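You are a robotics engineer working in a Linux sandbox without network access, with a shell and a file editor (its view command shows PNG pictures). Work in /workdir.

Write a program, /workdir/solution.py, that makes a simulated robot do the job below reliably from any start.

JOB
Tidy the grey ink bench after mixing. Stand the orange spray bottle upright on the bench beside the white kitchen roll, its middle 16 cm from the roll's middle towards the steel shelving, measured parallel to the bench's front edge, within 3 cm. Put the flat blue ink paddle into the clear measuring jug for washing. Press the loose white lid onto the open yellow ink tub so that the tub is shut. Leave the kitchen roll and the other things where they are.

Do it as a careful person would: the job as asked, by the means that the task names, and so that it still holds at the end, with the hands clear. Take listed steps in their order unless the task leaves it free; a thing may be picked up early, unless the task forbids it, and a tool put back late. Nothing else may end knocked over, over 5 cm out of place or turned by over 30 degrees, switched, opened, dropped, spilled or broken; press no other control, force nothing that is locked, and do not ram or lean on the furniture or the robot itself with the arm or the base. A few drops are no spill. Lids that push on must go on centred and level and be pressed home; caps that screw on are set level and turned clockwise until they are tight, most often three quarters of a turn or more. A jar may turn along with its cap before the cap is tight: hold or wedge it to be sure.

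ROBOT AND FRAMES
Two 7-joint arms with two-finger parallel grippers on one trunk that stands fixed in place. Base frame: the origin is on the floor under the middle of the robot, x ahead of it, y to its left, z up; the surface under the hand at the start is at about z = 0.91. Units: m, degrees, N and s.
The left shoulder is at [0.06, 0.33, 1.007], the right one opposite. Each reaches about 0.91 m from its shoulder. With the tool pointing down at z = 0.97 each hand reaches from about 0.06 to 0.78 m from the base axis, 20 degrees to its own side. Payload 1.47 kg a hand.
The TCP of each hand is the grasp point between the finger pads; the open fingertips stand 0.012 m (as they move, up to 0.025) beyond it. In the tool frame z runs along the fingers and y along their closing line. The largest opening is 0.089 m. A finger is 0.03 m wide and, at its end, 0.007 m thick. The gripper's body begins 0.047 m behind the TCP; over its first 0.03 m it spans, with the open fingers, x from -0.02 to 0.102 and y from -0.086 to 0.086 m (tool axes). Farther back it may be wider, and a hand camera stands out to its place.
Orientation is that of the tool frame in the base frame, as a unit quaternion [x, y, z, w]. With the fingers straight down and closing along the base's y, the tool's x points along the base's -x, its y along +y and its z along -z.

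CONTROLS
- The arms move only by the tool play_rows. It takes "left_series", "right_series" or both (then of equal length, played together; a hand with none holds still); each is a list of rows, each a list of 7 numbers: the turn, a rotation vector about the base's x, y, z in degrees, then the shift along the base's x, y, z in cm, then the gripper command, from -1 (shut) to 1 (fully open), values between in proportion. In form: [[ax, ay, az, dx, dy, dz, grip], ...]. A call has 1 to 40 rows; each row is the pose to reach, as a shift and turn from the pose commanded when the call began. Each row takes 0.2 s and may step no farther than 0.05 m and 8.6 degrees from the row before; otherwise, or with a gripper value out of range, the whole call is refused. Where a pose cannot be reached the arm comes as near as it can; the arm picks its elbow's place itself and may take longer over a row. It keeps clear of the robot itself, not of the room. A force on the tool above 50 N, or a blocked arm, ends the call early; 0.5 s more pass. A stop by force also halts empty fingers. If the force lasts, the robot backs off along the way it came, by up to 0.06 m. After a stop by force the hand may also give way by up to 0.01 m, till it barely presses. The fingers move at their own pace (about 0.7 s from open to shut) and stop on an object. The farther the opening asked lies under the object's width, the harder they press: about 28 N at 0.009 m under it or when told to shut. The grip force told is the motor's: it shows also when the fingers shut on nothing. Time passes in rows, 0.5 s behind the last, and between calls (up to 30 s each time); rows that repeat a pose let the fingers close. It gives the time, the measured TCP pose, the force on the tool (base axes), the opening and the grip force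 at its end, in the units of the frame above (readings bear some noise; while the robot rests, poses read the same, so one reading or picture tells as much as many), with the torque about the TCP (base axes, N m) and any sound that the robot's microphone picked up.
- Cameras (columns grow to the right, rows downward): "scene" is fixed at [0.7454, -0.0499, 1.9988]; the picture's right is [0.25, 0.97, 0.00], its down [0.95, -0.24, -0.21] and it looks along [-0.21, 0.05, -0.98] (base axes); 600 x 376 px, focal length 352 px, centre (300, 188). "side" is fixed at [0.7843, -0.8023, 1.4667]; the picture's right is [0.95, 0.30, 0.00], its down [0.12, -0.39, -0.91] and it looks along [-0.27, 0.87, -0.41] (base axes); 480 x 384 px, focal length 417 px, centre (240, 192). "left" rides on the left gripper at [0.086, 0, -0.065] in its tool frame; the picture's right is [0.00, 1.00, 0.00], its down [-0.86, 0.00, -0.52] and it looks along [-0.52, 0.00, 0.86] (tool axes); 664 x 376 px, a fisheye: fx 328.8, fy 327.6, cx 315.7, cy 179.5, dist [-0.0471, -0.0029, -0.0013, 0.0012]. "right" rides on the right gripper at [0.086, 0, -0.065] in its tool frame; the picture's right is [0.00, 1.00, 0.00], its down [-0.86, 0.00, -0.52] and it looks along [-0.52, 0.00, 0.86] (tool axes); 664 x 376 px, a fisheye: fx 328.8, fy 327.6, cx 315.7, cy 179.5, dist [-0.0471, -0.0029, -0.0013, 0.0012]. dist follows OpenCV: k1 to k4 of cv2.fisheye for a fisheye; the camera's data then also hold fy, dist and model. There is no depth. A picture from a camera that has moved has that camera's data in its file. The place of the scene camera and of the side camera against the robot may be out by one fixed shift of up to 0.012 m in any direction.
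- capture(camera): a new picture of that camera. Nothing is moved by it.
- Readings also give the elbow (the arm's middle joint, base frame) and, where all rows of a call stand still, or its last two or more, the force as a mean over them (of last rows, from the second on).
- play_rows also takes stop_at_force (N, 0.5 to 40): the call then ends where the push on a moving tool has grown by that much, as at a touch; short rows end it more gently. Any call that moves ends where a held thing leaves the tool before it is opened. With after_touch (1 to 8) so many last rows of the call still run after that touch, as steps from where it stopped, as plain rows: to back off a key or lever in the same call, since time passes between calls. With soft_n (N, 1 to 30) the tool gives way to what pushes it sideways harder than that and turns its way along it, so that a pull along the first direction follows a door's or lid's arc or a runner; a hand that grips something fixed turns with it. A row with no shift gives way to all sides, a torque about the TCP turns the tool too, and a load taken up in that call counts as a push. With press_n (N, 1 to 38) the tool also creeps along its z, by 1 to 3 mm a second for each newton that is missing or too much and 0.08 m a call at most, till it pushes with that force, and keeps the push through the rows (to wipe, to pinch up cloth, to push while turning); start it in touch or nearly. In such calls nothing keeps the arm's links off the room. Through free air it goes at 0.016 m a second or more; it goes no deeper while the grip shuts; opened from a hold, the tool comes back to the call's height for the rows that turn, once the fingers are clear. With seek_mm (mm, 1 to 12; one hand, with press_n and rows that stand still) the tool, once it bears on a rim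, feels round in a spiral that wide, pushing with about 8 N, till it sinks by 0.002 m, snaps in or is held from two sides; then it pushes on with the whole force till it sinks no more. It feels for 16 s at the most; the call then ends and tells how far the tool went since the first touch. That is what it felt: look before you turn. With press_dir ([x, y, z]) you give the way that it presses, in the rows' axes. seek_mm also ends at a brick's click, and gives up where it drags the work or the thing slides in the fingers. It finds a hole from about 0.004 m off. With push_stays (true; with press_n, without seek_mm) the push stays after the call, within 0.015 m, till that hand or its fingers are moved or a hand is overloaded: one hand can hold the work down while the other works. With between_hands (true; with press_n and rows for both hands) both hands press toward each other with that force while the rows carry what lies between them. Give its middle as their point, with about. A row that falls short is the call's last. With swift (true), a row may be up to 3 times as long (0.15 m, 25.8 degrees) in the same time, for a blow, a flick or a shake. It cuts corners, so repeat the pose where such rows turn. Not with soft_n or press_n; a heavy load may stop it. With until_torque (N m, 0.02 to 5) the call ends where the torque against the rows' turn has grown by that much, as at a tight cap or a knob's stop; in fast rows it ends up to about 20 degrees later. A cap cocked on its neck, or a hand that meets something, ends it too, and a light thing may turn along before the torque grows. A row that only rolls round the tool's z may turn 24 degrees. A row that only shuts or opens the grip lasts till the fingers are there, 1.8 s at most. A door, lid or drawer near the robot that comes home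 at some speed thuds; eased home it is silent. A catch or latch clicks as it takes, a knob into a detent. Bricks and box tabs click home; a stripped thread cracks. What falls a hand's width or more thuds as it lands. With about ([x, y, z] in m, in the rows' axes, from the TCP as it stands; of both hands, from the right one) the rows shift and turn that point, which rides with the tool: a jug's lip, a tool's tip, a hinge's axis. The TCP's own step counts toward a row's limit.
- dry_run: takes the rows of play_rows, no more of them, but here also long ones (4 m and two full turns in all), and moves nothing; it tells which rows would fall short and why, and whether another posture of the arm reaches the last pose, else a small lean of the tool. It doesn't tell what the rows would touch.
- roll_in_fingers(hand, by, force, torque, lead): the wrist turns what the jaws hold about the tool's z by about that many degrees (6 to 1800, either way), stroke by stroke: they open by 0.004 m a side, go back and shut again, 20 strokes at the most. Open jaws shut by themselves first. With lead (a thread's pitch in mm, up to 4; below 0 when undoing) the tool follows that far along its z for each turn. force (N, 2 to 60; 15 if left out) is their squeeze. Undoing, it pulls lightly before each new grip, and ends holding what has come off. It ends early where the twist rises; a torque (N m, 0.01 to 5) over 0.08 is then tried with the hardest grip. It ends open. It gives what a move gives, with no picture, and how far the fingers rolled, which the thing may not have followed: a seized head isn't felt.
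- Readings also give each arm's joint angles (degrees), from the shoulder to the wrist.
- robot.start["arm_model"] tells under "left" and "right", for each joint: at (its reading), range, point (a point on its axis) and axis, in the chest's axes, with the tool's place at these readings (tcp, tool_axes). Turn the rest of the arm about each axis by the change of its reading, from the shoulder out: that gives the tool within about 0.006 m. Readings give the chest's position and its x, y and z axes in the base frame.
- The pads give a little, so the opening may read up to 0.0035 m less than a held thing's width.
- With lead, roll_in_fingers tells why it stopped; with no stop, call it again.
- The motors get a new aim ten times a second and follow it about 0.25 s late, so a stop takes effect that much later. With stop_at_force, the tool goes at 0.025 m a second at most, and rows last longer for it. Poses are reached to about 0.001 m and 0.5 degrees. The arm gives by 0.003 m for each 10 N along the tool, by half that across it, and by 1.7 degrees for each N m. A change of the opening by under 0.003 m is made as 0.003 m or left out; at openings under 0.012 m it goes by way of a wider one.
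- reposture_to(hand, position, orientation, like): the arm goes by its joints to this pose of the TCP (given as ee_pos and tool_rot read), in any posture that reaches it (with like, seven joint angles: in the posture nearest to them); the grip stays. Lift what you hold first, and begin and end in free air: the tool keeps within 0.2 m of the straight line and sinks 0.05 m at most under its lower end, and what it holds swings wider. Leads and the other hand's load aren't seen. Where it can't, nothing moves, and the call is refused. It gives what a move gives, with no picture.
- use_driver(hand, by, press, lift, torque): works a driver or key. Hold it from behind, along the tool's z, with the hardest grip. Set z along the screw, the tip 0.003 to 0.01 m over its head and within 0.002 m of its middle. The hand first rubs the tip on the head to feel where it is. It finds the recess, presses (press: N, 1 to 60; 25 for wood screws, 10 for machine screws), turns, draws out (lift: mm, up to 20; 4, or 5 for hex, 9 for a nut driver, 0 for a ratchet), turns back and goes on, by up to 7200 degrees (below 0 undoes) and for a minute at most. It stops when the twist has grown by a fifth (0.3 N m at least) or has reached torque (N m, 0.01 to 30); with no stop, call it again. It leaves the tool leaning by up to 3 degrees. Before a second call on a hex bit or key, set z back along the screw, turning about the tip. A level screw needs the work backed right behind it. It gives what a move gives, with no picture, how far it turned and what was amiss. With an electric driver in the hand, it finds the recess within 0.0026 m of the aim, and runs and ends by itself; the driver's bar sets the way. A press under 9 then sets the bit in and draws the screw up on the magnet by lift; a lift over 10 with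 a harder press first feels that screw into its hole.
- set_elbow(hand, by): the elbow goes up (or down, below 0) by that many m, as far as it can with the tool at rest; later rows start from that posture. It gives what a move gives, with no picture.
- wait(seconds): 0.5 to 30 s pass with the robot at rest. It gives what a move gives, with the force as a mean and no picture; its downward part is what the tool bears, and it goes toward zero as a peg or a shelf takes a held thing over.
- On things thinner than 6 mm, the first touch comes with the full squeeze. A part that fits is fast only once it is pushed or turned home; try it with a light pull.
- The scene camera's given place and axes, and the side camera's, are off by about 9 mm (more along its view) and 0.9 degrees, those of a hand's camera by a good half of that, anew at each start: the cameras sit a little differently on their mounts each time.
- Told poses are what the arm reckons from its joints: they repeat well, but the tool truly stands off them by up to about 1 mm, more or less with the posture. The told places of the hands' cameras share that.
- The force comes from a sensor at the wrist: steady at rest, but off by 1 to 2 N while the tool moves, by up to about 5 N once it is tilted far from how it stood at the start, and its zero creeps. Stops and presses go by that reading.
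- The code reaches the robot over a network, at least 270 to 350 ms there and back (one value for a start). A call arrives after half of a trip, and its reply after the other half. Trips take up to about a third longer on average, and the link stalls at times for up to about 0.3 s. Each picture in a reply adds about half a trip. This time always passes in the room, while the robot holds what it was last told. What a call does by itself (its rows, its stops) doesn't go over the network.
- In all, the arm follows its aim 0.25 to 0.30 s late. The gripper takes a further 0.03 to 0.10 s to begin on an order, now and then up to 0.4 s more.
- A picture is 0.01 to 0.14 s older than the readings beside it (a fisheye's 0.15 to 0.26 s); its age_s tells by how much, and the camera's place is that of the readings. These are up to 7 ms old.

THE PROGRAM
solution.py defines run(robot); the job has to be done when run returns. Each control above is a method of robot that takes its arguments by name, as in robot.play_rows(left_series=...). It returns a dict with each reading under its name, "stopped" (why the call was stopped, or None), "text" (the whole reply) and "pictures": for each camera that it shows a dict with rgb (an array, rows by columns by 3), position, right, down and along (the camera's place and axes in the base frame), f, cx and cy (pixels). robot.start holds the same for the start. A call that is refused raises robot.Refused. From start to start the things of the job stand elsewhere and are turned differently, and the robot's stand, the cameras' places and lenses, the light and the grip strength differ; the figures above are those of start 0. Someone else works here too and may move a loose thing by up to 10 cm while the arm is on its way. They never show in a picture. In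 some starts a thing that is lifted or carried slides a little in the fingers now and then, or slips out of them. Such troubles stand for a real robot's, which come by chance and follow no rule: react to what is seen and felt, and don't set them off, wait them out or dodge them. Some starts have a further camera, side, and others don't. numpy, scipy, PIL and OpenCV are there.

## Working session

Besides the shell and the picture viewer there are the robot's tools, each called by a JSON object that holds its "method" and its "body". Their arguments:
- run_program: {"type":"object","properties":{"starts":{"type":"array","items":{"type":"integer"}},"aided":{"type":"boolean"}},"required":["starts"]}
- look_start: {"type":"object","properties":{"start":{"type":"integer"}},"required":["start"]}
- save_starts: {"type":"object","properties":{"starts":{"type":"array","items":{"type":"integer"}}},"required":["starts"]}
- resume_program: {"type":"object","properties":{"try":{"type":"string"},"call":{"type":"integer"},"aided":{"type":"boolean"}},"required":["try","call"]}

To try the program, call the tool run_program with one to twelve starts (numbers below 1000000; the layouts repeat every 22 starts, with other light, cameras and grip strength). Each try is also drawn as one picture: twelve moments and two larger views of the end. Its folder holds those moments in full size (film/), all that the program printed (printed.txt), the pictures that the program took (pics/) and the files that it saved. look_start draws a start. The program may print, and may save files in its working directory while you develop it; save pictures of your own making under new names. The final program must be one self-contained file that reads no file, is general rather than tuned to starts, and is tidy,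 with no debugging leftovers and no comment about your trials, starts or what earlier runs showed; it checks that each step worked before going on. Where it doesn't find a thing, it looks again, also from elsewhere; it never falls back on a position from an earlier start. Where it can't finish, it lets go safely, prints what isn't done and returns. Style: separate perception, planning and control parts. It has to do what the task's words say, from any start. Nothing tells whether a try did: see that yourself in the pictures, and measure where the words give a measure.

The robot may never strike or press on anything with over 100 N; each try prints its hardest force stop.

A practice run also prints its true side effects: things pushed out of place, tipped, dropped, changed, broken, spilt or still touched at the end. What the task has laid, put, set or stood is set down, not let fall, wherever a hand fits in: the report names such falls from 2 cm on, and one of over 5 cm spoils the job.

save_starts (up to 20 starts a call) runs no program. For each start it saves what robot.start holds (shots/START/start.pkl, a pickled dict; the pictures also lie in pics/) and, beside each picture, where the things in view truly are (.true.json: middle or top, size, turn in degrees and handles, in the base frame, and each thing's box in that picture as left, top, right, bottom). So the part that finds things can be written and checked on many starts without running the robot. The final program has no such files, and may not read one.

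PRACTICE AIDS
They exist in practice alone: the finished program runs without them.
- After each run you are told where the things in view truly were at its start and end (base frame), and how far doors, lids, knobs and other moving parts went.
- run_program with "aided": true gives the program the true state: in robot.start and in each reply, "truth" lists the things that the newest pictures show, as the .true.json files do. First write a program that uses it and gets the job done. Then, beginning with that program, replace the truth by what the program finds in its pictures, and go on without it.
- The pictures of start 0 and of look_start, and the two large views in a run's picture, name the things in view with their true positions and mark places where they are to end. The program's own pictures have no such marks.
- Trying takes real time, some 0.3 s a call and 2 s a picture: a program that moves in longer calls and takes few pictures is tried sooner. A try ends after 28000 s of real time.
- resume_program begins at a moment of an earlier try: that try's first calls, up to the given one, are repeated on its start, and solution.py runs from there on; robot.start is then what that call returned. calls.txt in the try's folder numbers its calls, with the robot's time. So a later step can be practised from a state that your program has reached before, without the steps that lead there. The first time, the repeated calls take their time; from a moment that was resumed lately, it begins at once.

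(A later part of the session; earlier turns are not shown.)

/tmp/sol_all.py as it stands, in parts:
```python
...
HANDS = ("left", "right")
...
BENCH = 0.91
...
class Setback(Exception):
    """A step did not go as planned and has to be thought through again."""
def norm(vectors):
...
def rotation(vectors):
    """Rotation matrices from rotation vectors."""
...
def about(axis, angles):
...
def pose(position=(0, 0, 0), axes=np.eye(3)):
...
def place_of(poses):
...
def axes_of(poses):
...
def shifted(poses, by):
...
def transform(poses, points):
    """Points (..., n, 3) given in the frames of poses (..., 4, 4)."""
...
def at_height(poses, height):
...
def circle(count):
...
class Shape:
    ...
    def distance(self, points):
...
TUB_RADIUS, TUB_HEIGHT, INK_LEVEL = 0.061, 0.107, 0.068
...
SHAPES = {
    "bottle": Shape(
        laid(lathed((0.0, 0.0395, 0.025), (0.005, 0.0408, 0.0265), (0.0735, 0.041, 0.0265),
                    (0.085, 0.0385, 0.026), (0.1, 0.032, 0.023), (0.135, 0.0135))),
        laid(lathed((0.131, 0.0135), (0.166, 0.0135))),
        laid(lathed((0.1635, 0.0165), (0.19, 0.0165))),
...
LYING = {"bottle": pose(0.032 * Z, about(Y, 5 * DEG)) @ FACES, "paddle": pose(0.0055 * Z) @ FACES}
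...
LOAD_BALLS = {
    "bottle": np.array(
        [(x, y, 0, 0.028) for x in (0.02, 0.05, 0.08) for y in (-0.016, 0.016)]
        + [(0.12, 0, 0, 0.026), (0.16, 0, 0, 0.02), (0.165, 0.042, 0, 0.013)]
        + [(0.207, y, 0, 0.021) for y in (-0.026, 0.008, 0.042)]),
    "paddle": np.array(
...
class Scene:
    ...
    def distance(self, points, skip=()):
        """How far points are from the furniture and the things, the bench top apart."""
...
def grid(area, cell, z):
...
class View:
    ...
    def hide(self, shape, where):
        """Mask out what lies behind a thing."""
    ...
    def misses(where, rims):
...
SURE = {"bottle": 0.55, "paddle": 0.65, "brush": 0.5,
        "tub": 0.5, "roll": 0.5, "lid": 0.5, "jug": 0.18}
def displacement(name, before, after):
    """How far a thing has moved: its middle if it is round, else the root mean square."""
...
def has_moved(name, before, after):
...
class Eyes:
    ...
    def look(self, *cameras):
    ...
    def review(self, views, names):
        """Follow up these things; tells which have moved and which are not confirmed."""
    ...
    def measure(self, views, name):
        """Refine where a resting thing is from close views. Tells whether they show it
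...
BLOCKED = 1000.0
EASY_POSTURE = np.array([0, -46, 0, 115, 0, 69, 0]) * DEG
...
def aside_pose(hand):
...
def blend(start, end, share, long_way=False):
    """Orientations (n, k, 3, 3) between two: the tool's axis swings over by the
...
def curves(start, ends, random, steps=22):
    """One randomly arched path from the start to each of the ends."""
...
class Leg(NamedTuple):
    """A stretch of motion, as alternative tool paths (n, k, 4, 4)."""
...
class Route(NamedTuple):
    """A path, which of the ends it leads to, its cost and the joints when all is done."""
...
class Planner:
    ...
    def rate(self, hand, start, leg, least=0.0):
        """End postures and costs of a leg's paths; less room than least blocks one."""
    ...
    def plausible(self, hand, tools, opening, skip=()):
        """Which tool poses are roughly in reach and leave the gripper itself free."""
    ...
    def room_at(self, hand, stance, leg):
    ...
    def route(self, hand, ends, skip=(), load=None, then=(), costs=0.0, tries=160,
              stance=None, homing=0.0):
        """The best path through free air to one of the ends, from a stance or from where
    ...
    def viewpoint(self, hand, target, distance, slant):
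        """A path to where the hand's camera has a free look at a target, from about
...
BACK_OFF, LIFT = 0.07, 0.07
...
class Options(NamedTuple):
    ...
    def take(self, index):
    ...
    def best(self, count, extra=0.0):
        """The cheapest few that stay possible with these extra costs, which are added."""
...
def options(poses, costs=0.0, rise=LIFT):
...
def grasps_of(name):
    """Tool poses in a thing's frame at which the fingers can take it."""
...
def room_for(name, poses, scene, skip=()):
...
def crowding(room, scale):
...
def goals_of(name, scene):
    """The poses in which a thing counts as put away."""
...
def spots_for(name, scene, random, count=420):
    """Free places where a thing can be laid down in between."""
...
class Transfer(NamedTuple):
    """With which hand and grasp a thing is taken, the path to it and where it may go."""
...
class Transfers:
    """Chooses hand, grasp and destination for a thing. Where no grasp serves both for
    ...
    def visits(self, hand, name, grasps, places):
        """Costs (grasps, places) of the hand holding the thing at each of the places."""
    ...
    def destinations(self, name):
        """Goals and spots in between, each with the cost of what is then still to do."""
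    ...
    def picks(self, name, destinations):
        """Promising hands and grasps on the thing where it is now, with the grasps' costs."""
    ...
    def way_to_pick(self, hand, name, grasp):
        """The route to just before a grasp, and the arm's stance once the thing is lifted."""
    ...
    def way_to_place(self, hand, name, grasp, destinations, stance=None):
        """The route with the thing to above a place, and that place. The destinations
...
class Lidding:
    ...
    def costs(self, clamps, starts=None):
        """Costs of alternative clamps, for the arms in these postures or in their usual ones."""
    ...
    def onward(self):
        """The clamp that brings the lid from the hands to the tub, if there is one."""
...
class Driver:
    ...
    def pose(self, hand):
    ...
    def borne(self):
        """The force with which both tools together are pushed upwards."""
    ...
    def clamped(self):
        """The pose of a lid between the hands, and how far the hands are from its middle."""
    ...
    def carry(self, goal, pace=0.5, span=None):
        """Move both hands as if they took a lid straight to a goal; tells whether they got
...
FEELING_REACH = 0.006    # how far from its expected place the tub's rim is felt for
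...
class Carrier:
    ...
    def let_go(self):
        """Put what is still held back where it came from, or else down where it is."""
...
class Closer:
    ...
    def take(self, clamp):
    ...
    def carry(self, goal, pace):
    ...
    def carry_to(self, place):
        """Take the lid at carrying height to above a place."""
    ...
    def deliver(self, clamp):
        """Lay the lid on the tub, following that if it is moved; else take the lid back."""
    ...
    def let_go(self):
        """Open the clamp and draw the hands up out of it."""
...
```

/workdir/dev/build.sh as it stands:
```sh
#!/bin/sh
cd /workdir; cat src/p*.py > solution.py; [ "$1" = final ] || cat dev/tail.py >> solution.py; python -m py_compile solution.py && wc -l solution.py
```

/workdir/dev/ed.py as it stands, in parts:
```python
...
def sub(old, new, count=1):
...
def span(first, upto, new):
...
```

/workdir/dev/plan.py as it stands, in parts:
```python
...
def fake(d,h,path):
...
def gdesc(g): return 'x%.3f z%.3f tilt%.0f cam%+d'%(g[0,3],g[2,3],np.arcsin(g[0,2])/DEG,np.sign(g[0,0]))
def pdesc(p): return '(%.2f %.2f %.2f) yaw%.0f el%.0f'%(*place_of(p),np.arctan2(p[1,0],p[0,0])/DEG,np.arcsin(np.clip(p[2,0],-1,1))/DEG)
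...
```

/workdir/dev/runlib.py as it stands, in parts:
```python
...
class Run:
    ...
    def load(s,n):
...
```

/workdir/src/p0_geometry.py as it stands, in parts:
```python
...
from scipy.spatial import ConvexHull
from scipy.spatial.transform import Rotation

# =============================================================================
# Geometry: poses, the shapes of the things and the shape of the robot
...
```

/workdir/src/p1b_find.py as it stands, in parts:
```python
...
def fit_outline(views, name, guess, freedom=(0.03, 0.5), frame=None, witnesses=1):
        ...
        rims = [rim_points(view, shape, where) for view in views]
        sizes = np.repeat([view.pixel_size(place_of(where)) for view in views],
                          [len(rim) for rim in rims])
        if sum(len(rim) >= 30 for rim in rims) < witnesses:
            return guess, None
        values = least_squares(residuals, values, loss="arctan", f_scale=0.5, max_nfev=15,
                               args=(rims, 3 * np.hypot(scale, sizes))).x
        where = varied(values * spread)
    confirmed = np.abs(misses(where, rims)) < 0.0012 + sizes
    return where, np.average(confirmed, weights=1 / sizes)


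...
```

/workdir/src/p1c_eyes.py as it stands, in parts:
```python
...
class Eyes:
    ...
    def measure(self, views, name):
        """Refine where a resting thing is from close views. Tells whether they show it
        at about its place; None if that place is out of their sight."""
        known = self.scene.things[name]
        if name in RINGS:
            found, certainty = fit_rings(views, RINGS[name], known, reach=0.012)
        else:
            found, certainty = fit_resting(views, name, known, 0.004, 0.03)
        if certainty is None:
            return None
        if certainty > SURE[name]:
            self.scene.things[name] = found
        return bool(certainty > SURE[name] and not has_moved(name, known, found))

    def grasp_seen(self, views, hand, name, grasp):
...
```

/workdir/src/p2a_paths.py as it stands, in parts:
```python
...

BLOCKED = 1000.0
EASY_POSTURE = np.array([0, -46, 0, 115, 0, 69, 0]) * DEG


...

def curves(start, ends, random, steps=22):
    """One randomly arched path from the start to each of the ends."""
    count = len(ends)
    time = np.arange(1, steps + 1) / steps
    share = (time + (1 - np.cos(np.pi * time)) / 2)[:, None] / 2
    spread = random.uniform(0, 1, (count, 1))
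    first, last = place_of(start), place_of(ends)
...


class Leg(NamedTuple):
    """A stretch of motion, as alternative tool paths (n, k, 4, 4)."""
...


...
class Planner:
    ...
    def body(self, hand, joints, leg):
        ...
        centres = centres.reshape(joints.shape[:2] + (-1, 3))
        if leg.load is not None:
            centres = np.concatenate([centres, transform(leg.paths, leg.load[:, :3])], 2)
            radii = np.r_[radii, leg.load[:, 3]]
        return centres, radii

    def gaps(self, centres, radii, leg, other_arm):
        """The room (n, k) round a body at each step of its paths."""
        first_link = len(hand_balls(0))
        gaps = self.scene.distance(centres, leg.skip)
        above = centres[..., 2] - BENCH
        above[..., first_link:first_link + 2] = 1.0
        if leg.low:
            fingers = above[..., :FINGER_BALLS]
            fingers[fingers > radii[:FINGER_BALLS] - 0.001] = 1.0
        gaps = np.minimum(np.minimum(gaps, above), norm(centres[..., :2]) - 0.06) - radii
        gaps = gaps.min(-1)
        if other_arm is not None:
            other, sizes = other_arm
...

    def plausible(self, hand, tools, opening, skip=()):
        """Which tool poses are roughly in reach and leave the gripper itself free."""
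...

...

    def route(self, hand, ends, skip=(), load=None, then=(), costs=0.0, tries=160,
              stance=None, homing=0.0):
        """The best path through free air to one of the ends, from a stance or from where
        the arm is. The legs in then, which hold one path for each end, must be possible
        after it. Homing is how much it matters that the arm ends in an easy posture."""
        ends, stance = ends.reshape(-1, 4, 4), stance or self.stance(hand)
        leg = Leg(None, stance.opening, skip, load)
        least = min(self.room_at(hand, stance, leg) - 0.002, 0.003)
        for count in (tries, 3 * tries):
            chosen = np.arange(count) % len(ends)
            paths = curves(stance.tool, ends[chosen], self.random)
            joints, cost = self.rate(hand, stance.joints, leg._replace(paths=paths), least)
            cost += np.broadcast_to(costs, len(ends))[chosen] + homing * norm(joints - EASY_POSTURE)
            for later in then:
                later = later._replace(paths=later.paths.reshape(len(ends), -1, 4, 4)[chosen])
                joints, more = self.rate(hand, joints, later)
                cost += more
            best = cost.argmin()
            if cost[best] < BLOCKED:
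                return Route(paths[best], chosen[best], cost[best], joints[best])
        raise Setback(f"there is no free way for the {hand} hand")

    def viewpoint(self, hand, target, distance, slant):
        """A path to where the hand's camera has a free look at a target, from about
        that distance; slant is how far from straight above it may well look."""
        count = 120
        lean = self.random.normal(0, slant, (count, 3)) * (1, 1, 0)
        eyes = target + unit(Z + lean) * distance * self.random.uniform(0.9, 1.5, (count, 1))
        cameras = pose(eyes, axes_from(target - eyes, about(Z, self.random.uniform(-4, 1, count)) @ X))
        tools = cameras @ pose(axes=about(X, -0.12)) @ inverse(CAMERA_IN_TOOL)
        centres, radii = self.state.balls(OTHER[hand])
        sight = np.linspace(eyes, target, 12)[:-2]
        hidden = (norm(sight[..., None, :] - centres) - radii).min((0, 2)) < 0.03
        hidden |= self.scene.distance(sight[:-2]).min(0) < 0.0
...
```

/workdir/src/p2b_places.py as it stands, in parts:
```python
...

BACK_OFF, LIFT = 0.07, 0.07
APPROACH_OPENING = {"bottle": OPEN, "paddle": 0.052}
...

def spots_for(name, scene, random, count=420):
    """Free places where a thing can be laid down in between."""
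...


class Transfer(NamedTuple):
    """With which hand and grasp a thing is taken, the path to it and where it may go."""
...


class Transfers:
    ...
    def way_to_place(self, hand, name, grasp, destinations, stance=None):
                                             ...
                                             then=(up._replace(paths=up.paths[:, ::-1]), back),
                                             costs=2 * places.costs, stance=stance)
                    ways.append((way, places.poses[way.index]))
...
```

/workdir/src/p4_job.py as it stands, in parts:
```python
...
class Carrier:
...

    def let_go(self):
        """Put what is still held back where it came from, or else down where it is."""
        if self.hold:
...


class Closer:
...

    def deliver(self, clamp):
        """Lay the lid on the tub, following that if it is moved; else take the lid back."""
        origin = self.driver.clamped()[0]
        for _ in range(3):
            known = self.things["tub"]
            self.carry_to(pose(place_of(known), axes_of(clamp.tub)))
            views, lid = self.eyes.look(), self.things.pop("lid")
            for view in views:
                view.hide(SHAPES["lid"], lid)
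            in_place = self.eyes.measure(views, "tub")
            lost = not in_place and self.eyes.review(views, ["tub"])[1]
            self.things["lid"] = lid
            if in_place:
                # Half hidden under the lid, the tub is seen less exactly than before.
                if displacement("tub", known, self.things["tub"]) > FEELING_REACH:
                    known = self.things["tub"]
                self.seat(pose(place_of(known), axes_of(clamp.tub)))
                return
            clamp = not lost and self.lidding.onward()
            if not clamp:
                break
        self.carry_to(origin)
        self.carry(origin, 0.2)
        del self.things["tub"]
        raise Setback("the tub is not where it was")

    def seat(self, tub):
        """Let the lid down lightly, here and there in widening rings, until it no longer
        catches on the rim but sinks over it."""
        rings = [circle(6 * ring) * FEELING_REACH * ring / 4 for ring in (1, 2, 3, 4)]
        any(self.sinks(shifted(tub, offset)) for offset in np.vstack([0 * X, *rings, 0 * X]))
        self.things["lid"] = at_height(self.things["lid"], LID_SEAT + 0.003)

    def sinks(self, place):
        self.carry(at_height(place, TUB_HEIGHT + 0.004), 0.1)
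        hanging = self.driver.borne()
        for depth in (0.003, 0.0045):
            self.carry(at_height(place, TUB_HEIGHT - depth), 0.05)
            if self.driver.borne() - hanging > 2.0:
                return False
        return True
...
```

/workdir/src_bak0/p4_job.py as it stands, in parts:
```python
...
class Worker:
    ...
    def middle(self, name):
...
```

View /workdir/dev/a.png

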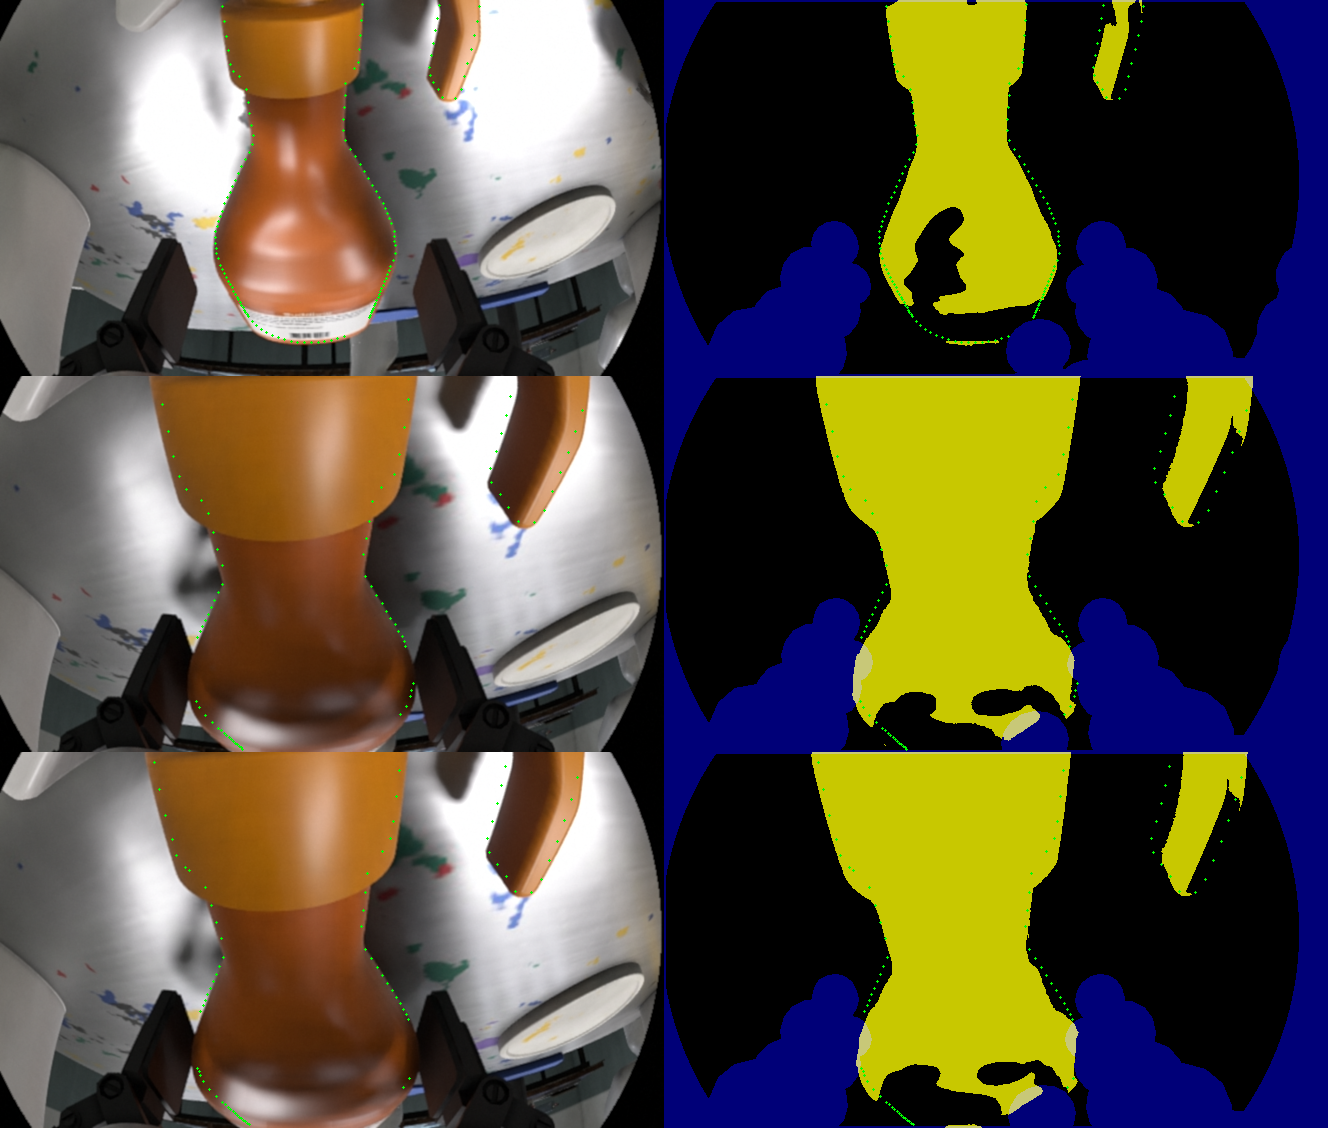

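```bash
cd /workdir; cat > /tmp/e5.py <<'EOF'
import sys; sys.path.insert(0,'/workdir/dev')
from ed import *
sub("    confirmed = np.abs(misses(where, rims)) < 0.0012 + sizes\n","    confirmed = np.abs(misses(where, rims)) < 0.0012 + np.maximum(sizes, 0.001)\n")
sub("""at about its place; None if that place is out of their sight.""","""at about its place; None if they leave that open.""")
sub('''        return bool(certainty > SURE[name] and not has_moved(name, known, found))
''','''        if certainty < 0.6 * SURE[name] or has_moved(name, known, found):
            return False
        return True if certainty > SURE[name] else None
''')
span('''    def deliver(self, clamp):''','''    def let_go(self):
        """Open the clamp''','''    def deliver(self, clamp):
        """Lay the lid on the tub, following that if it is moved; else take the lid back."""
        origin = self.driver.clamped()[0]
        for _ in range(3):
            known = self.things["tub"]
            self.carry_to(pose(place_of(known), axes_of(clamp.tub)))
            views, lid = self.eyes.look(), self.things.pop("lid")
            for view in views:
                view.hide(SHAPES["lid"], lid)
            in_place = self.eyes.measure(views, "tub")
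            lost = not in_place and self.eyes.review(views, ["tub"])[1]
            self.things["lid"] = lid
            if in_place:
                # Half hidden under the lid, the tub is seen less exactly than before.
                if displacement("tub", known, self.things["tub"]) < FEELING_REACH:
                    self.things["tub"] = known
                if self.seat(pose(place_of(self.things["tub"]), axes_of(clamp.tub))):
                    return
            else:
                clamp = not lost and self.lidding.onward()
                if not clamp:
                    break
        self.carry_to(origin)
        self.carry(origin, 0.2)
        del self.things["tub"]
        raise Setback("the tub is not where it was")

    def seat(self, tub):
        """Try the lid here and there, in widening rings, until it sinks over the rim;
        tells whether it then rests on the tub."""
        rings = [circle(6 * ring) * FEELING_REACH * ring / 4 for ring in (1, 2, 3, 4)]
        for offset in np.vstack([0 * X, *rings]):
            place = shifted(tub, offset)
            self.carry(at_height(place, TUB_HEIGHT + 0.004), 0.1)
            hanging = self.driver.borne()
            if not self.catches(place, hanging, (0.003, 0.0045)):
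                self.things["tub"] = place
                return self.catches(place, hanging, (0.006, 0.0075, 0.009, 0.011))
        return False

    def catches(self, place, hanging, depths):
        """Let the lid down step by step below the rim's level, until something bears it."""
        for depth in depths:
            self.carry(at_height(place, TUB_HEIGHT - depth), 0.05)
            if self.driver.borne() - hanging > 2.0:
                return True
        return False

''')
EOF
python /tmp/e5.py; cat dev/far.py; cat dev/plan.py
```

```text
from runlib import *
name='bottle'
for run,n,hands in (('015_start9',22,['left']),('015_start9',90,['left']),('015_start4',22,['left'])):
  r=Run(run); r.load(n); T=Transfers(r.pl); W=r.sc.things[name]; print(run,n,place_of(W),W[:3,0],place_of(r.sc.things['brush']))
  for hand in hands:
   for face,roll in itertools.product((-1,1),(-1,1)):
    for x,dep in ((.07,0),(.078,0),(.085,0),(.085,-.005)):
      out=[]
      for tilt in np.arange(20,51,5):
        g=pose(x*X+face*Z*dep,grasp_axes(Y,tilt*DEG,face,roll)); tool=W@g
        if tool[2,2]>0.3 or tool[2,0]<0: break
        wr=norm(place_of(backed(tool,.247))-r.d.arms[hand].shoulder)
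        j=r.pl.postures(hand,tool[None]); o='%d:%.2f'%(tilt,wr)
        for leg in T.legs(name,tool[None],np.array([LIFT])):
            q,miss=r.d.arms[hand].follow(j,leg.paths); c,rad=r.pl.body(hand,q,leg); gap=r.pl.gaps(c,rad,leg,None)
            o+='/%s%.0f,%.0f'%('!' if miss.max()>.002 else '',q[0,:,3].min()/DEG,gap.min()*1e3)
        out.append(o)
      if out: print(' ',hand,x,dep,' '.join(out))
from data import *
def setup(f):
    D=pickle.load(open(f+'/survey.pkl','rb')); r=R(); r.start=D['start']; d=Driver(r); sc=Scene(); sc.__dict__=pickle.load(open(f+'/scene.pkl','rb'))
    d.reply=dict(D['log'][0][3]); pl=Planner(d,sc)
    for h in HANDS: fake(d,h,line(d.pose(h),aside_pose(h),8))
    return d,sc,pl
def fake(d,h,path):
    q=d.arms[h].follow(d.joints(h),path[None])[0][0,-1]
    d.reply[h+'_joint angles']=q/DEG; d.reply[h+'_ee_pos']=place_of(path[-1]); d.reply[h+'_tool_rot']=Rotation.from_matrix(axes_of(path[-1])).as_quat()
def gdesc(g): return 'x%.3f z%.3f tilt%.0f cam%+d'%(g[0,3],g[2,3],np.arcsin(g[0,2])/DEG,np.sign(g[0,0]))
def pdesc(p): return '(%.2f %.2f %.2f) yaw%.0f el%.0f'%(*place_of(p),np.arctan2(p[1,0],p[0,0])/DEG,np.arcsin(np.clip(p[2,0],-1,1))/DEG)
if __name__=='__main__':
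  for f in [FOLD[int(a)] for a in sys.argv[1:]] or FOLD[:11]:
    d,sc,pl=setup(f); tr=Transfers(pl)
    for name in('bottle','paddle'):
        for k in range(3):
            t=time.time()
            try:
                P=tr.plan(name); h,g=P.hand,P.grasp
                fake(d,h,P.path); T=sc.things[name]@g; leg=Leg(None,APPROACH_OPENING[name],(name,),low=True)
                fake(d,h,line(d.pose(h),T)); room=pl.room_at(h,pl.stance(h),leg); fake(d,h,line(T,shifted(T,LIFT*Z)))
                w,Q=tr.way_to_place(h,name,g,P.destinations); fake(d,h,w.path); fake(d,h,line(d.pose(h),Q@g)); room2=pl.room_at(h,pl.stance(h),leg); q=d.joints(h)
                fake(d,h,line(d.pose(h),backed(Q@g,BACK_OFF))); sc.things[name]=Q
                fake(d,h,pl.route(h,aside_pose(h),homing=1).path)
            except Setback as e: print(f[-3:],name,e); break
            print(f[-3:],name,h,'c%.1f w%.1f'%(P.cost,w.cost),gdesc(g),'room %.0f'%(room*1e3),'->',pdesc(Q),'room %.0f'%(room2*1e3),np.round(q/DEG).astype(int),np.round(d.joints(h)/DEG).astype(int),'t%.1f'%(time.time()-t))
            if abs(Q[2,0])>0.5: break
    pickle.dump(sc.__dict__,open(f+'/scene2.pkl','wb'))
```

```bash
cd /workdir/dev; ./build.sh; python far.py; cat data.py | head -40; python runlib.py 2 015_start9:20,21
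```

```text
2216 solution.py
015_start9 22 [0.7557 0.0823 0.942 ] [ 0.9958  0.027  -0.0872] [0.7054 0.0532 0.91  ]
  left 0.07 0 20:0.76/!13,-2/!13,-2 25:0.74/!18,3/!18,3 30:0.72/26,12/!2,12 35:0.70/49,4/31,4 40:0.68/58,-5/50,-5 45:0.67/65,-14/59,-14 50:0.65/69,-23/65,-22
  left 0.078 0 20:0.77/!9,-1/!9,-1 25:0.75/!19,3/!19,3 30:0.73/!9,12/!3,11 35:0.71/43,10/!15,10 40:0.69/54,1/44,1 45:0.67/61,-9/55,-8 50:0.66/66,-17/62,-17
  left 0.085 0 20:0.78/!5,-0/!5,-0 25:0.76/!16,3/!16,3 30:0.74/!24,12/!1,9 35:0.72/35,16/!22,16 40:0.70/50,6/38,7 45:0.68/58,-3/51,-2 50:0.66/63,-11/59,-10
  left 0.085 -0.005 20:0.78/!4,5/!4,5 25:0.76/!15,4/!15,4 30:0.74/!14,15/!2,12 35:0.72/33,19/!21,19 40:0.70/49,9/36,9 45:0.68/58,-0/50,0 50:0.66/63,-9/58,-8
015_start9 90 [0.7424 0.1389 0.942 ] [ 0.9342 -0.3459 -0.0872] [0.7054 0.0532 0.91  ]
  left 0.07 0 20:0.73/!1,13/!20,14 25:0.71/45,19/!27,19 30:0.69/59,16/47,16 35:0.67/68,12/60,12 40:0.65/76,8/70,9 45:0.63/82,0/77,4 50:0.61/86,-7/83,-2
  left 0.078 0 20:0.74/!11,12/!11,12 25:0.72/36,24/!22,24 30:0.70/54,23/40,23 35:0.68/65,18/56,18 40:0.66/73,8/66,8 45:0.64/79,4/74,4 50:0.62/84,-2/80,0
  left 0.085 0 20:0.75/!20,13/!20,12 25:0.73/!11,22/!16,22 30:0.71/49,21/27,21 35:0.68/61,19/52,19 40:0.66/70,14/63,14 45:0.65/76,5/71,5 50:0.63/81,-2/77,-2
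  left 0.085 -0.005 20:0.75/!19,14/!19,14 25:0.73/!25,27/!19,27 30:0.71/48,22/26,22 35:0.69/60,21/50,21 40:0.67/69,17/62,17 45:0.65/76,8/70,8 50:0.63/81,2/77,2
015_start4 22 [0.6353 0.0584 0.9378] [ 0.8338 -0.0792  0.5464] [0.5499 0.0371 0.91  ]
  left 0.07 0 20:0.50/107,10/105,7 25:0.49/111,11/108,8 30:0.47/118,5/116,6 35:0.46/119,-19/119,-19 40:0.46/118,-43/118,-43 45:0.45/117,-64/117,-64 50:0.45/110,-61/110,-58
  left 0.078 0 20:0.51/105,4/103,1 25:0.49/109,5/106,2 30:0.48/116,5/114,2 35:0.47/118,-17/117,-17 40:0.46/117,-38/117,-38 45:0.46/115,-59/115,-59 50:0.46/108,-57/108,-53
  left 0.085 0 20:0.51/104,-1/101,-2 25:0.50/107,-0/104,-2 30:0.49/114,0/112,-1 35:0.48/116,-14/116,-14 40:0.47/116,-34/116,-34 45:0.46/114,-55/114,-55 50:0.46/107,-53/107,-49
  left 0.085 -0.005 20:0.51/104,2/102,1 25:0.50/108,3/105,2 30:0.49/115,4/112,2 35:0.47/117,-10/116,-10 40:0.47/117,-30/117,-30 45:0.46/115,-52/115,-52 50:0.46/108,-50/108,-46
import sys,pickle,glob,time,os
import numpy as np
np.set_printoptions(precision=4,suppress=True,linewidth=190)
def load_src(parts=None):
    g={}
    fs=sorted(glob.glob('/workdir/src/p*.py'))
    src=''.join(open(f).read() for f in fs)
    open('/tmp/sol_all.py','w').write(src)
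    sys.path.insert(0,'/tmp'); import sol_all; return sol_all
S=load_src()
globals().update({k:v for k,v in vars(S).items() if not k.startswith('__')})
class R: pass
NAMES={'small spray bottle':'bottle','blue ink paddle':'paddle','measuring jug':'jug','yellow ink tub':'tub','yellow ink tub lid':'lid','kitchen roll':'roll','scrubbing brush':'brush','ink bench worktop':'bench'}
def truths(T):
    T=T.values() if isinstance(T,dict) else T
    o={NAMES[t['name']]:t for t in T if t['name'] in NAMES}
    if 'jug' in o:
        j=o['jug']; a=j['yaw']*DEG; j['axis']=np.array(j['centre'])-0.015*np.array([np.cos(a),np.sin(a),0])
    return o
def allballs(d):
    b=[d.balls(h) for h in HANDS]; return np.vstack([x[0] for x in b]),np.r_[b[0][1],b[1][1]]
def survey(folder,cal=True):
    D=pickle.load(open(folder+'/survey.pkl','rb')); r=R(); r.start=D['start']; d=Driver(r)
    mf=folder+'/mounts.pkl'; M=pickle.load(open(mf,'rb')) if cal and os.path.exists(mf) else {}
    V=[]
    for c,p in r.start['pictures'].items(): V.append(View(c,p,allballs(d),M.get(c,np.eye(4)))); V[-1].tag='start'
    for t,c,p,st in D['log']:
        d.reply=st; V.append(View(c,p,allballs(d),M.get(c,np.eye(4)))); V[-1].tag=t
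    return V,truths(D['truth'])
FOLD=sorted(glob.glob('/workdir/runs/011_*'))+[f'/workdir/runs/010_start{i}' for i in (0,1,3,4,9)]
def sheet(ims,cols,name='/workdir/dev/a.png',size=None):
    if size: ims=[cv2.resize(i,size,interpolation=cv2.INTER_AREA) for i in ims]
    ims=[np.dstack([i]*3) if i.ndim==2 else i for i in ims]
    h=max(i.shape[0] for i in ims); w=max(i.shape[1] for i in ims)
    W=np.zeros((h*(-(-len(ims)//cols)),w*cols,3),np.uint8)
    for k,i in enumerate(ims): W[h*(k//cols):h*(k//cols)+i.shape[0],w*(k%cols):w*(k%cols)+i.shape[1]]=np.clip(i,0,255)
    cv2.imwrite(name,W[...,::-1])
```

View /workdir/dev/a.png

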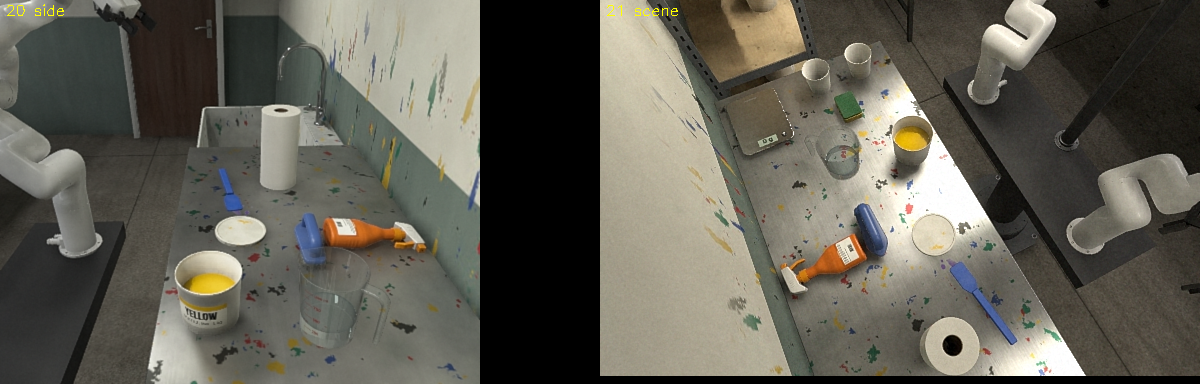

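```bash
cd /workdir/dev; cat > dbg.py <<'EOF'
from runlib import *
def dbg(run,n,name,reps=2):
  r=Run(run); r.load(n); T=Transfers(r.pl)
  from plan import fake,gdesc,pdesc
  for h in HANDS: fake(r.d,h,r.pl.route(h,aside_pose(h),homing=1).path)
  print(run,n,pdesc(r.sc.things[name]))
  for k in range(reps):
    t=time.time(); D=T.destinations(name); print(' goals',len(D[0].poses),'spots',len(D[1].poses),np.round(D[1].costs[:30:6],1),'t%.0f'%(time.time()-t))
    P=T.picks(name,D); print(' picks',len(P),'t%.0f'%(time.time()-t))
    for hand,g,c in P[:8]:
        o='   %s %s c%.1f'%(hand,gdesc(g),c)
        try:
            way,lifted=T.way_to_pick(hand,name,g); o+=' pick %.1f'%way.cost
            v=T.visits(hand,name,options(g),D[1])[0]; o+=' ok spots %d'%np.sum(v<BLOCKED)
            w,Q=T.way_to_place(hand,name,g,D,lifted); o+=' place %.1f %s'%(w.cost,pdesc(Q))
        except Setback as e: o+=' X '+str(e)[:20]
        print(o)
if __name__=='__main__':
  for a in sys.argv[2:]:
    r,n=a.split(':'); dbg(r,int(n),sys.argv[1])
EOF
python dbg.py bottle 015_start9:22 015_start9:90
```

```text
015_start9 22 (0.76 0.08 0.94) yaw2 el-5
 goals 120 spots 3 [11.] t2
 picks 0 t2
 goals 120 spots 3 [13.2] t2
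 picks 1 t2
   left x0.085 z-0.005 tilt40 cam+1 c4.3 pick 3.4 ok spots 2 place 34.2 (0.42 0.06 0.94) yaw-30 el-5
015_start9 90 (0.74 0.14 0.94) yaw-20 el-5
 goals 120 spots 3 [11.] t2
 picks 0 t2
 goals 120 spots 3 [13.1] t2
 picks 6 t2
   left x0.085 z0.000 tilt30 cam+1 c0.8 pick 1.5 ok spots 2 place 33.0 (0.42 0.06 0.94) yaw-30 el-5
   left x0.085 z0.000 tilt35 cam+1 c1.1 pick 1.4 ok spots 2 place 33.3 (0.42 0.06 0.94) yaw-30 el-5
   left x0.085 z0.003 tilt30 cam+1 c0.8 pick 1.6 ok spots 2 place 35.1 (0.42 0.06 0.94) yaw-30 el-5
   left x0.085 z-0.005 tilt30 cam+1 c3.9 pick 1.4 ok spots 2 place 32.9 (0.42 0.06 0.94) yaw-30 el-5
   left x0.085 z-0.005 tilt35 cam+1 c4.1 pick 1.3 ok spots 2 place 33.0 (0.42 0.06 0.94) yaw-30 el-5
   left x0.085 z-0.005 tilt40 cam+1 c4.3 pick 1.8 ok spots 2 place 34.4 (0.42 0.06 0.94) yaw-30 el-5
```

```bash
cd /workdir/dev; cat > /tmp/d.py <<'EOF'
import sys; sys.path.insert(0,'/workdir/dev')
from runlib import *
from plan import fake,gdesc,pdesc
r=Run('015_start9'); r.load(22); T=Transfers(r.pl); sc=r.sc; name='bottle'
print(sc.front,sc.wall,sc.end,{n:pdesc(p) for n,p in sc.things.items()})
goals,grasps=goals_of(name,sc),grasps_of(name); spots=spots_for(name,sc,r.pl.random); print(len(spots.poses),len(grasps.poses))
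for hand in HANDS:
    arr=(T.visits(hand,name,grasps,goals)+goals.costs).min(1,initial=BLOCKED); print(hand,(arr<BLOCKED).sum())
    last=grasps.best(24,arr)
    for g,c in zip(last.poses,last.costs): print('  ',gdesc(g),'y%.2f'%g[1,1],round(c,1),(T.visits(hand,name,options(g),spots)<BLOCKED).sum())
for p in spots.poses[:30]: print(pdesc(p@pose(.085*X)),end='; ')
EOF
python /tmp/d.py
```

```text
0.37800000000000017 0.9930000000000008 -0.5969999999999999 {'bottle': '(0.76 0.08 0.94) yaw2 el-5', 'paddle': '(0.52 0.36 0.92) yaw-81 el0', 'brush': '(0.71 0.05 0.91) yaw86 el0', 'tub': '(0.48 -0.14 0.91) yaw0 el0', 'roll': '(0.68 0.41 0.91) yaw0 el0', 'lid': '(0.55 0.14 0.91) yaw0 el0', 'jug': '(0.70 -0.18 0.91) yaw-42 el0'}
26 199
left 53
   x0.085 z0.000 tilt-35 cam-1 y0.00 1.0 0
   x0.085 z0.003 tilt-35 cam-1 y-1.00 1.2 3
   x0.085 z-0.003 tilt-35 cam-1 y1.00 1.2 2
   x0.085 z0.003 tilt-15 cam+1 y1.00 1.3 4
   x0.085 z0.000 tilt-35 cam-1 y-1.00 1.3 3
   x0.085 z0.000 tilt-35 cam-1 y1.00 1.3 2
   x0.085 z-0.003 tilt-15 cam+1 y-1.00 1.3 2
   x0.085 z0.000 tilt-15 cam+1 y1.00 1.3 4
   x0.085 z0.000 tilt-15 cam+1 y-1.00 1.3 2
   x0.085 z0.000 tilt-30 cam-1 y0.00 1.5 0
   x0.085 z0.000 tilt-30 cam-1 y0.00 1.6 0
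   x0.085 z0.000 tilt-10 cam+1 y-0.00 1.8 0
   x0.085 z0.003 tilt-30 cam-1 y-1.00 1.8 4
   x0.085 z-0.003 tilt-30 cam-1 y1.00 1.8 3
   x0.085 z0.000 tilt-30 cam-1 y-1.00 2.0 4
   x0.085 z0.000 tilt-30 cam-1 y1.00 2.0 3
   x0.085 z0.000 tilt-10 cam+1 y-1.00 2.0 1
   x0.085 z-0.003 tilt-10 cam+1 y-1.00 2.0 1
   x0.085 z0.000 tilt-10 cam+1 y1.00 2.7 3
   x0.085 z0.003 tilt-10 cam+1 y1.00 2.9 3
   x0.085 z0.003 tilt-25 cam-1 y-1.00 3.2 4
   x0.085 z0.000 tilt-25 cam-1 y1.00 3.3 3
   x0.085 z0.000 tilt-25 cam-1 y0.00 3.4 0
   x0.085 z-0.003 tilt-25 cam-1 y1.00 3.4 3
right 51
   x0.085 z0.000 tilt-35 cam-1 y0.00 1.3 0
   x0.085 z-0.003 tilt-35 cam-1 y1.00 1.4 0
   x0.085 z0.003 tilt-15 cam+1 y1.00 1.4 2
   x0.085 z0.003 tilt-35 cam-1 y-1.00 1.4 0
   x0.085 z0.000 tilt-15 cam+1 y1.00 1.4 2
   x0.085 z-0.003 tilt-15 cam+1 y-1.00 1.4 0
   x0.085 z0.000 tilt-15 cam+1 y-1.00 1.5 0
   x0.085 z0.000 tilt-35 cam-1 y1.00 1.5 0
   x0.085 z0.000 tilt-30 cam-1 y0.00 1.5 0
   x0.085 z0.000 tilt-35 cam-1 y-1.00 1.5 0
   x0.085 z0.000 tilt-30 cam-1 y0.00 2.1 0
   x0.085 z-0.003 tilt-10 cam+1 y-1.00 2.3 0
   x0.085 z0.000 tilt-10 cam+1 y-1.00 2.6 0
   x0.085 z0.003 tilt-10 cam+1 y1.00 2.6 2
   x0.085 z0.003 tilt-30 cam-1 y-1.00 3.0 0
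   x0.085 z0.003 tilt-25 cam-1 y-1.00 3.2 0
   x0.085 z0.000 tilt-30 cam-1 y-1.00 3.2 0
   x0.085 z-0.003 tilt-30 cam-1 y1.00 3.3 0
   x0.085 z0.000 tilt-10 cam+1 y1.00 3.3 2
   x0.085 z-0.003 tilt-25 cam-1 y1.00 3.4 0
   x0.085 z0.003 tilt-5 cam+1 y1.00 3.6 2
   x0.085 z-0.003 tilt-5 cam+1 y-1.00 3.8 0
   x0.085 z0.000 tilt-30 cam-1 y1.00 3.9 0
   x0.085 z0.000 tilt-5 cam+1 y-1.00 4.1 0
(0.72 0.27 0.93) yaw161 el-5; (0.55 -0.05 0.93) yaw137 el-5; (0.55 0.01 0.93) yaw180 el-5; (0.68 0.27 0.93) yaw-3 el-5; (0.68 0.26 0.93) yaw36 el-5; (0.74 0.28 0.93) yaw-137 el-5; (0.74 0.24 0.93) yaw170 el-5; (0.69 0.23 0.93) yaw-7 el-5; (0.72 0.28 0.93) yaw164 el-5; (0.72 0.23 0.93) yaw142 el-5; (0.68 0.27 0.93) yaw4 el-5; (0.73 0.24 0.93) yaw167 el-5; (0.68 0.25 0.93) yaw-2 el-5; (0.69 0.25 0.93) yaw36 el-5; (0.58 -0.06 0.93) yaw149 el-5; (0.51 0.01 0.93) yaw-25 el-5; (0.69 0.26 0.93) yaw-41 el-5; (0.69 0.25 0.93) yaw9 el-5; (0.49 0.03 0.93) yaw-0 el-5; (0.68 0.29 0.93) yaw9 el-5; (0.74 0.20 0.93) yaw153 el-5; (0.75 0.27 0.93) yaw-161 el-5; (0.73 0.24 0.93) yaw155 el-5; (0.66 0.29 0.93) yaw-19 el-5; (0.67 0.27 0.93) yaw22 el-5; (0.69 0.23 0.93) yaw-34 el-5; 
```

```bash
cd /workdir; cat > /tmp/e6.py <<'EOF'
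import sys; sys.path.insert(0,'/workdir/dev')
from ed import *
span('''def curves(start, ends, random, steps=22):''','''class Leg(NamedTuple):''','''def curves(start, ends, traits, steps=22):
    """An arched path from the start to each of the ends. Its shape follows from a row of
    TRAITS numbers, which are meant to be drawn from a normal distribution."""
    bulges, bow, shares = np.split(traits, (6, 9), 1)
    spread, early, late, begin, finish, way_round = ndtr(shares).T[..., None]
    time = np.arange(1, steps + 1) / steps
    share = (time + (1 - np.cos(np.pi * time)) / 2)[:, None] / 2
    first, last = place_of(start), place_of(ends)
    inner = [first + (last - first) * along + spread * (0.12 * Z + 0.11 * bulge) for along, bulge
             in ((0.4 * early, bulges[:, :3]), (0.2 + 0.75 * late, bulges[:, 3:]))]
    weights = (1 - share) ** (3, 2, 1, 0) * share ** (0, 1, 2, 3) * (1, 3, 3, 1)
    places = weights @ np.stack([np.broadcast_to(first, last.shape), *inner, last], 1)
    begin, finish = 0.35 * spread * begin, 0.35 * spread * finish
    turned = np.clip((share.T - begin) / (1 - begin - finish), 0, 1)
    axes = blend(axes_of(start), axes_of(ends), turned, way_round[:, 0] < 0.3)
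    return pose(places, rotation((0.3 * spread * bow)[:, None] * np.sin(np.pi * share)) @ axes)


''')
sub("BLOCKED = 1000.0\n","BLOCKED = 1000.0\nTRAITS = 15\n")
sub("from scipy.spatial.transform import Rotation\n","from scipy.spatial.transform import Rotation\nfrom scipy.special import ndtr\n")
span('''            if leg.load is not None:
                load = centres''','''    def plausible(self''','''            if leg.load is not None:
                cost[able] += self.hazard(centres[:, :, -len(leg.load):], leg)
        return joints[:, -1], cost

    def hazard(self, load, leg):
        """Cost of carrying things high, over other things, over the ink or off the bench."""
        height = load[..., 2].min(2) - BENCH
        outside = np.maximum(0.05 - self.scene.inset(load.mean(2)), 0)
        below = load * (1, 1, 0) + (BENCH + 0.03) * Z
        room = (self.scene.distance(below, leg.skip) - leg.load[:, 3]).min(2)
        cost = 8 * height + 40 * outside + 6 * expit(-room / 0.01)
        if "tub" in self.scene.things:
            from_ink = norm((load - place_of(self.scene.things["tub"]))[..., :2]).min(2)
            cost += 40 * np.maximum(TUB_RADIUS + 0.03 - from_ink, 0)
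        return cost.mean(1)

''')
sub("import ndtr\n","import expit, ndtr\n")
span('''    def route(self, hand, ends,''','''    def viewpoint(self''','''    def route(self, hand, ends, skip=(), load=None, then=(), costs=0.0, tries=160,
              stance=None, homing=0.0, polish=0):
        """The best path through free air to one of the ends, from a stance or from where
        the arm is. The legs in then, which hold one path for each end, must be possible
        after it. Homing is how much it matters that the arm ends in an easy posture, and
        polish how many times the best paths are varied in search of better ones."""
        ends, stance = ends.reshape(-1, 4, 4), stance or self.stance(hand)
        leg = Leg(None, stance.opening, skip, load)
        least = min(self.room_at(hand, stance, leg) - 0.002, 0.003)

        def best_of(chosen, traits):
            paths = curves(stance.tool, ends[chosen], traits)
            joints, cost = self.rate(hand, stance.joints, leg._replace(paths=paths), least)
            cost += np.broadcast_to(costs, len(ends))[chosen] + homing * norm(joints - EASY_POSTURE)
            for later in then:
                later = later._replace(paths=later.paths.reshape(len(ends), -1, 4, 4)[chosen])
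                joints, more = self.rate(hand, joints, later)
                cost += more
            order = np.argsort(cost)[:8]
            best = order[0]
            return Route(paths[best], chosen[best], cost[best], joints[best]), chosen[order], traits[order]

        for count in (tries, 3 * tries):
            route, chosen, traits = best_of(np.arange(count) % len(ends),
                                            self.random.normal(size=(count, TRAITS)))
            if route.cost < BLOCKED:
                for _ in range(polish):
                    changes = self.random.normal(size=(16, *traits.shape)) * np.linspace(0, 0.8, 16)[:, None, None]
                    route, chosen, traits = best_of(np.tile(chosen, 16), np.vstack(traits + changes))
                return route
        raise Setback(f"there is no free way for the {hand} hand")

''')
span('''def spots_for(name''','''class Transfer(NamedTuple)''','''def spots_for(name, scene, random, count=500):
    """Free places where a thing can be laid down in between."""
    places = grid(((scene.front, 0.74), (-0.32, 0.5)), 0.008, BENCH).reshape(-1, 3)
    places = places[scene.distance(places + 0.005 * Z, (name,)) > 0.03]
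    places = random.choice(places, 60 * count)
    poses = (pose(places, about(Z, random.uniform(-np.pi, np.pi, len(places))))
             @ pose(-SHAPES[name].middle[0] * X) @ random.choice(LYING[name], len(places)))
    inset = scene.inset(transform(poses, LOAD_BALLS[name][:, :3])).min(1) - 0.03
    room = np.minimum(room_for(name, poses, scene), inset)
    detour = norm(places - place_of(scene.things[name]))
    spots = options(poses, crowding(room, 0.015) + 2 * detour)
    return spots.take(np.flatnonzero(room > 0.01)[:count])


''')
sub("BACK_OFF, LIFT = 0.07, 0.07","BACK_OFF, LIFT = 0.07, 0.045")
sub('''                                             costs=2 * places.costs, stance=stance)''','''                                             costs=2 * places.costs, stance=stance,
                                             polish=1 if stance else 5)''')
EOF
python /tmp/e6.py; cd dev; python dbg.py bottle 015_start9:22 015_start9:90
```

```text
015_start9 22 (0.76 0.08 0.94) yaw2 el-5
 goals 120 spots 139 [ 9.4  9.5  9.7  9.8 10. ] t2
 picks 1 t2
   left x0.085 z-0.005 tilt40 cam+1 c4.3 pick 3.5 ok spots 2 place 32.8 (0.41 0.02 0.94) yaw2 el-5
 goals 120 spots 150 [ 9.5  9.6  9.7  9.8 10. ] t2
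 picks 1 t2
   left x0.085 z-0.005 tilt40 cam+1 c4.3 pick 3.4 ok spots 3 place 44.6 (0.41 0.04 0.94) yaw-17 el-5
015_start9 90 (0.74 0.14 0.94) yaw-20 el-5
 goals 120 spots 139 [9.3 9.4 9.6 9.7 9.9] t2
 picks 6 t2
   left x0.085 z0.000 tilt30 cam+1 c0.8 pick 1.3 ok spots 4 place 35.0 (0.41 0.02 0.94) yaw2 el-5
   left x0.085 z0.003 tilt30 cam+1 c0.8 pick 1.5 ok spots 4 place 33.8 (0.41 0.02 0.94) yaw2 el-5
   left x0.085 z0.000 tilt35 cam+1 c1.1 pick 1.5 ok spots 2 place 33.9 (0.41 0.03 0.94) yaw-5 el-5
   left x0.085 z-0.005 tilt30 cam+1 c3.9 pick 1.2 ok spots 4 place 34.6 (0.41 0.03 0.94) yaw-5 el-5
   left x0.085 z-0.005 tilt40 cam+1 c4.3 pick 1.8 ok spots 2 place 32.8 (0.41 0.02 0.94) yaw2 el-5
   left x0.085 z-0.005 tilt35 cam+1 c4.1 pick 1.3 ok spots 2 place 34.6 (0.41 0.03 0.94) yaw-5 el-5
 goals 120 spots 150 [9.2 9.4 9.5 9.7 9.8] t2
 picks 6 t2
   left x0.085 z0.000 tilt30 cam+1 c0.8 pick 1.3 ok spots 5 place 39.7 (0.41 0.06 0.94) yaw-35 el-5
   left x0.085 z0.003 tilt30 cam+1 c0.8 pick 1.4 ok spots 5 place 40.3 (0.41 0.06 0.94) yaw-35 el-5
   left x0.085 z-0.005 tilt30 cam+1 c3.9 pick 1.2 ok spots 5 place 37.0 (0.41 0.03 0.94) yaw-1 el-5
   left x0.085 z-0.005 tilt35 cam+1 c4.1 pick 1.3 ok spots 3 place 32.6 (0.41 0.03 0.94) yaw-1 el-5
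   left x0.085 z-0.005 tilt40 cam+1 c4.3 pick 1.8 ok spots 4 place 41.5 (0.41 0.06 0.94) yaw-35 el-5
   left x0.085 z0.000 tilt35 cam+1 c1.1 pick 1.4 ok spots 2 place 40.4 (0.41 0.06 0.94) yaw-35 el-5
```

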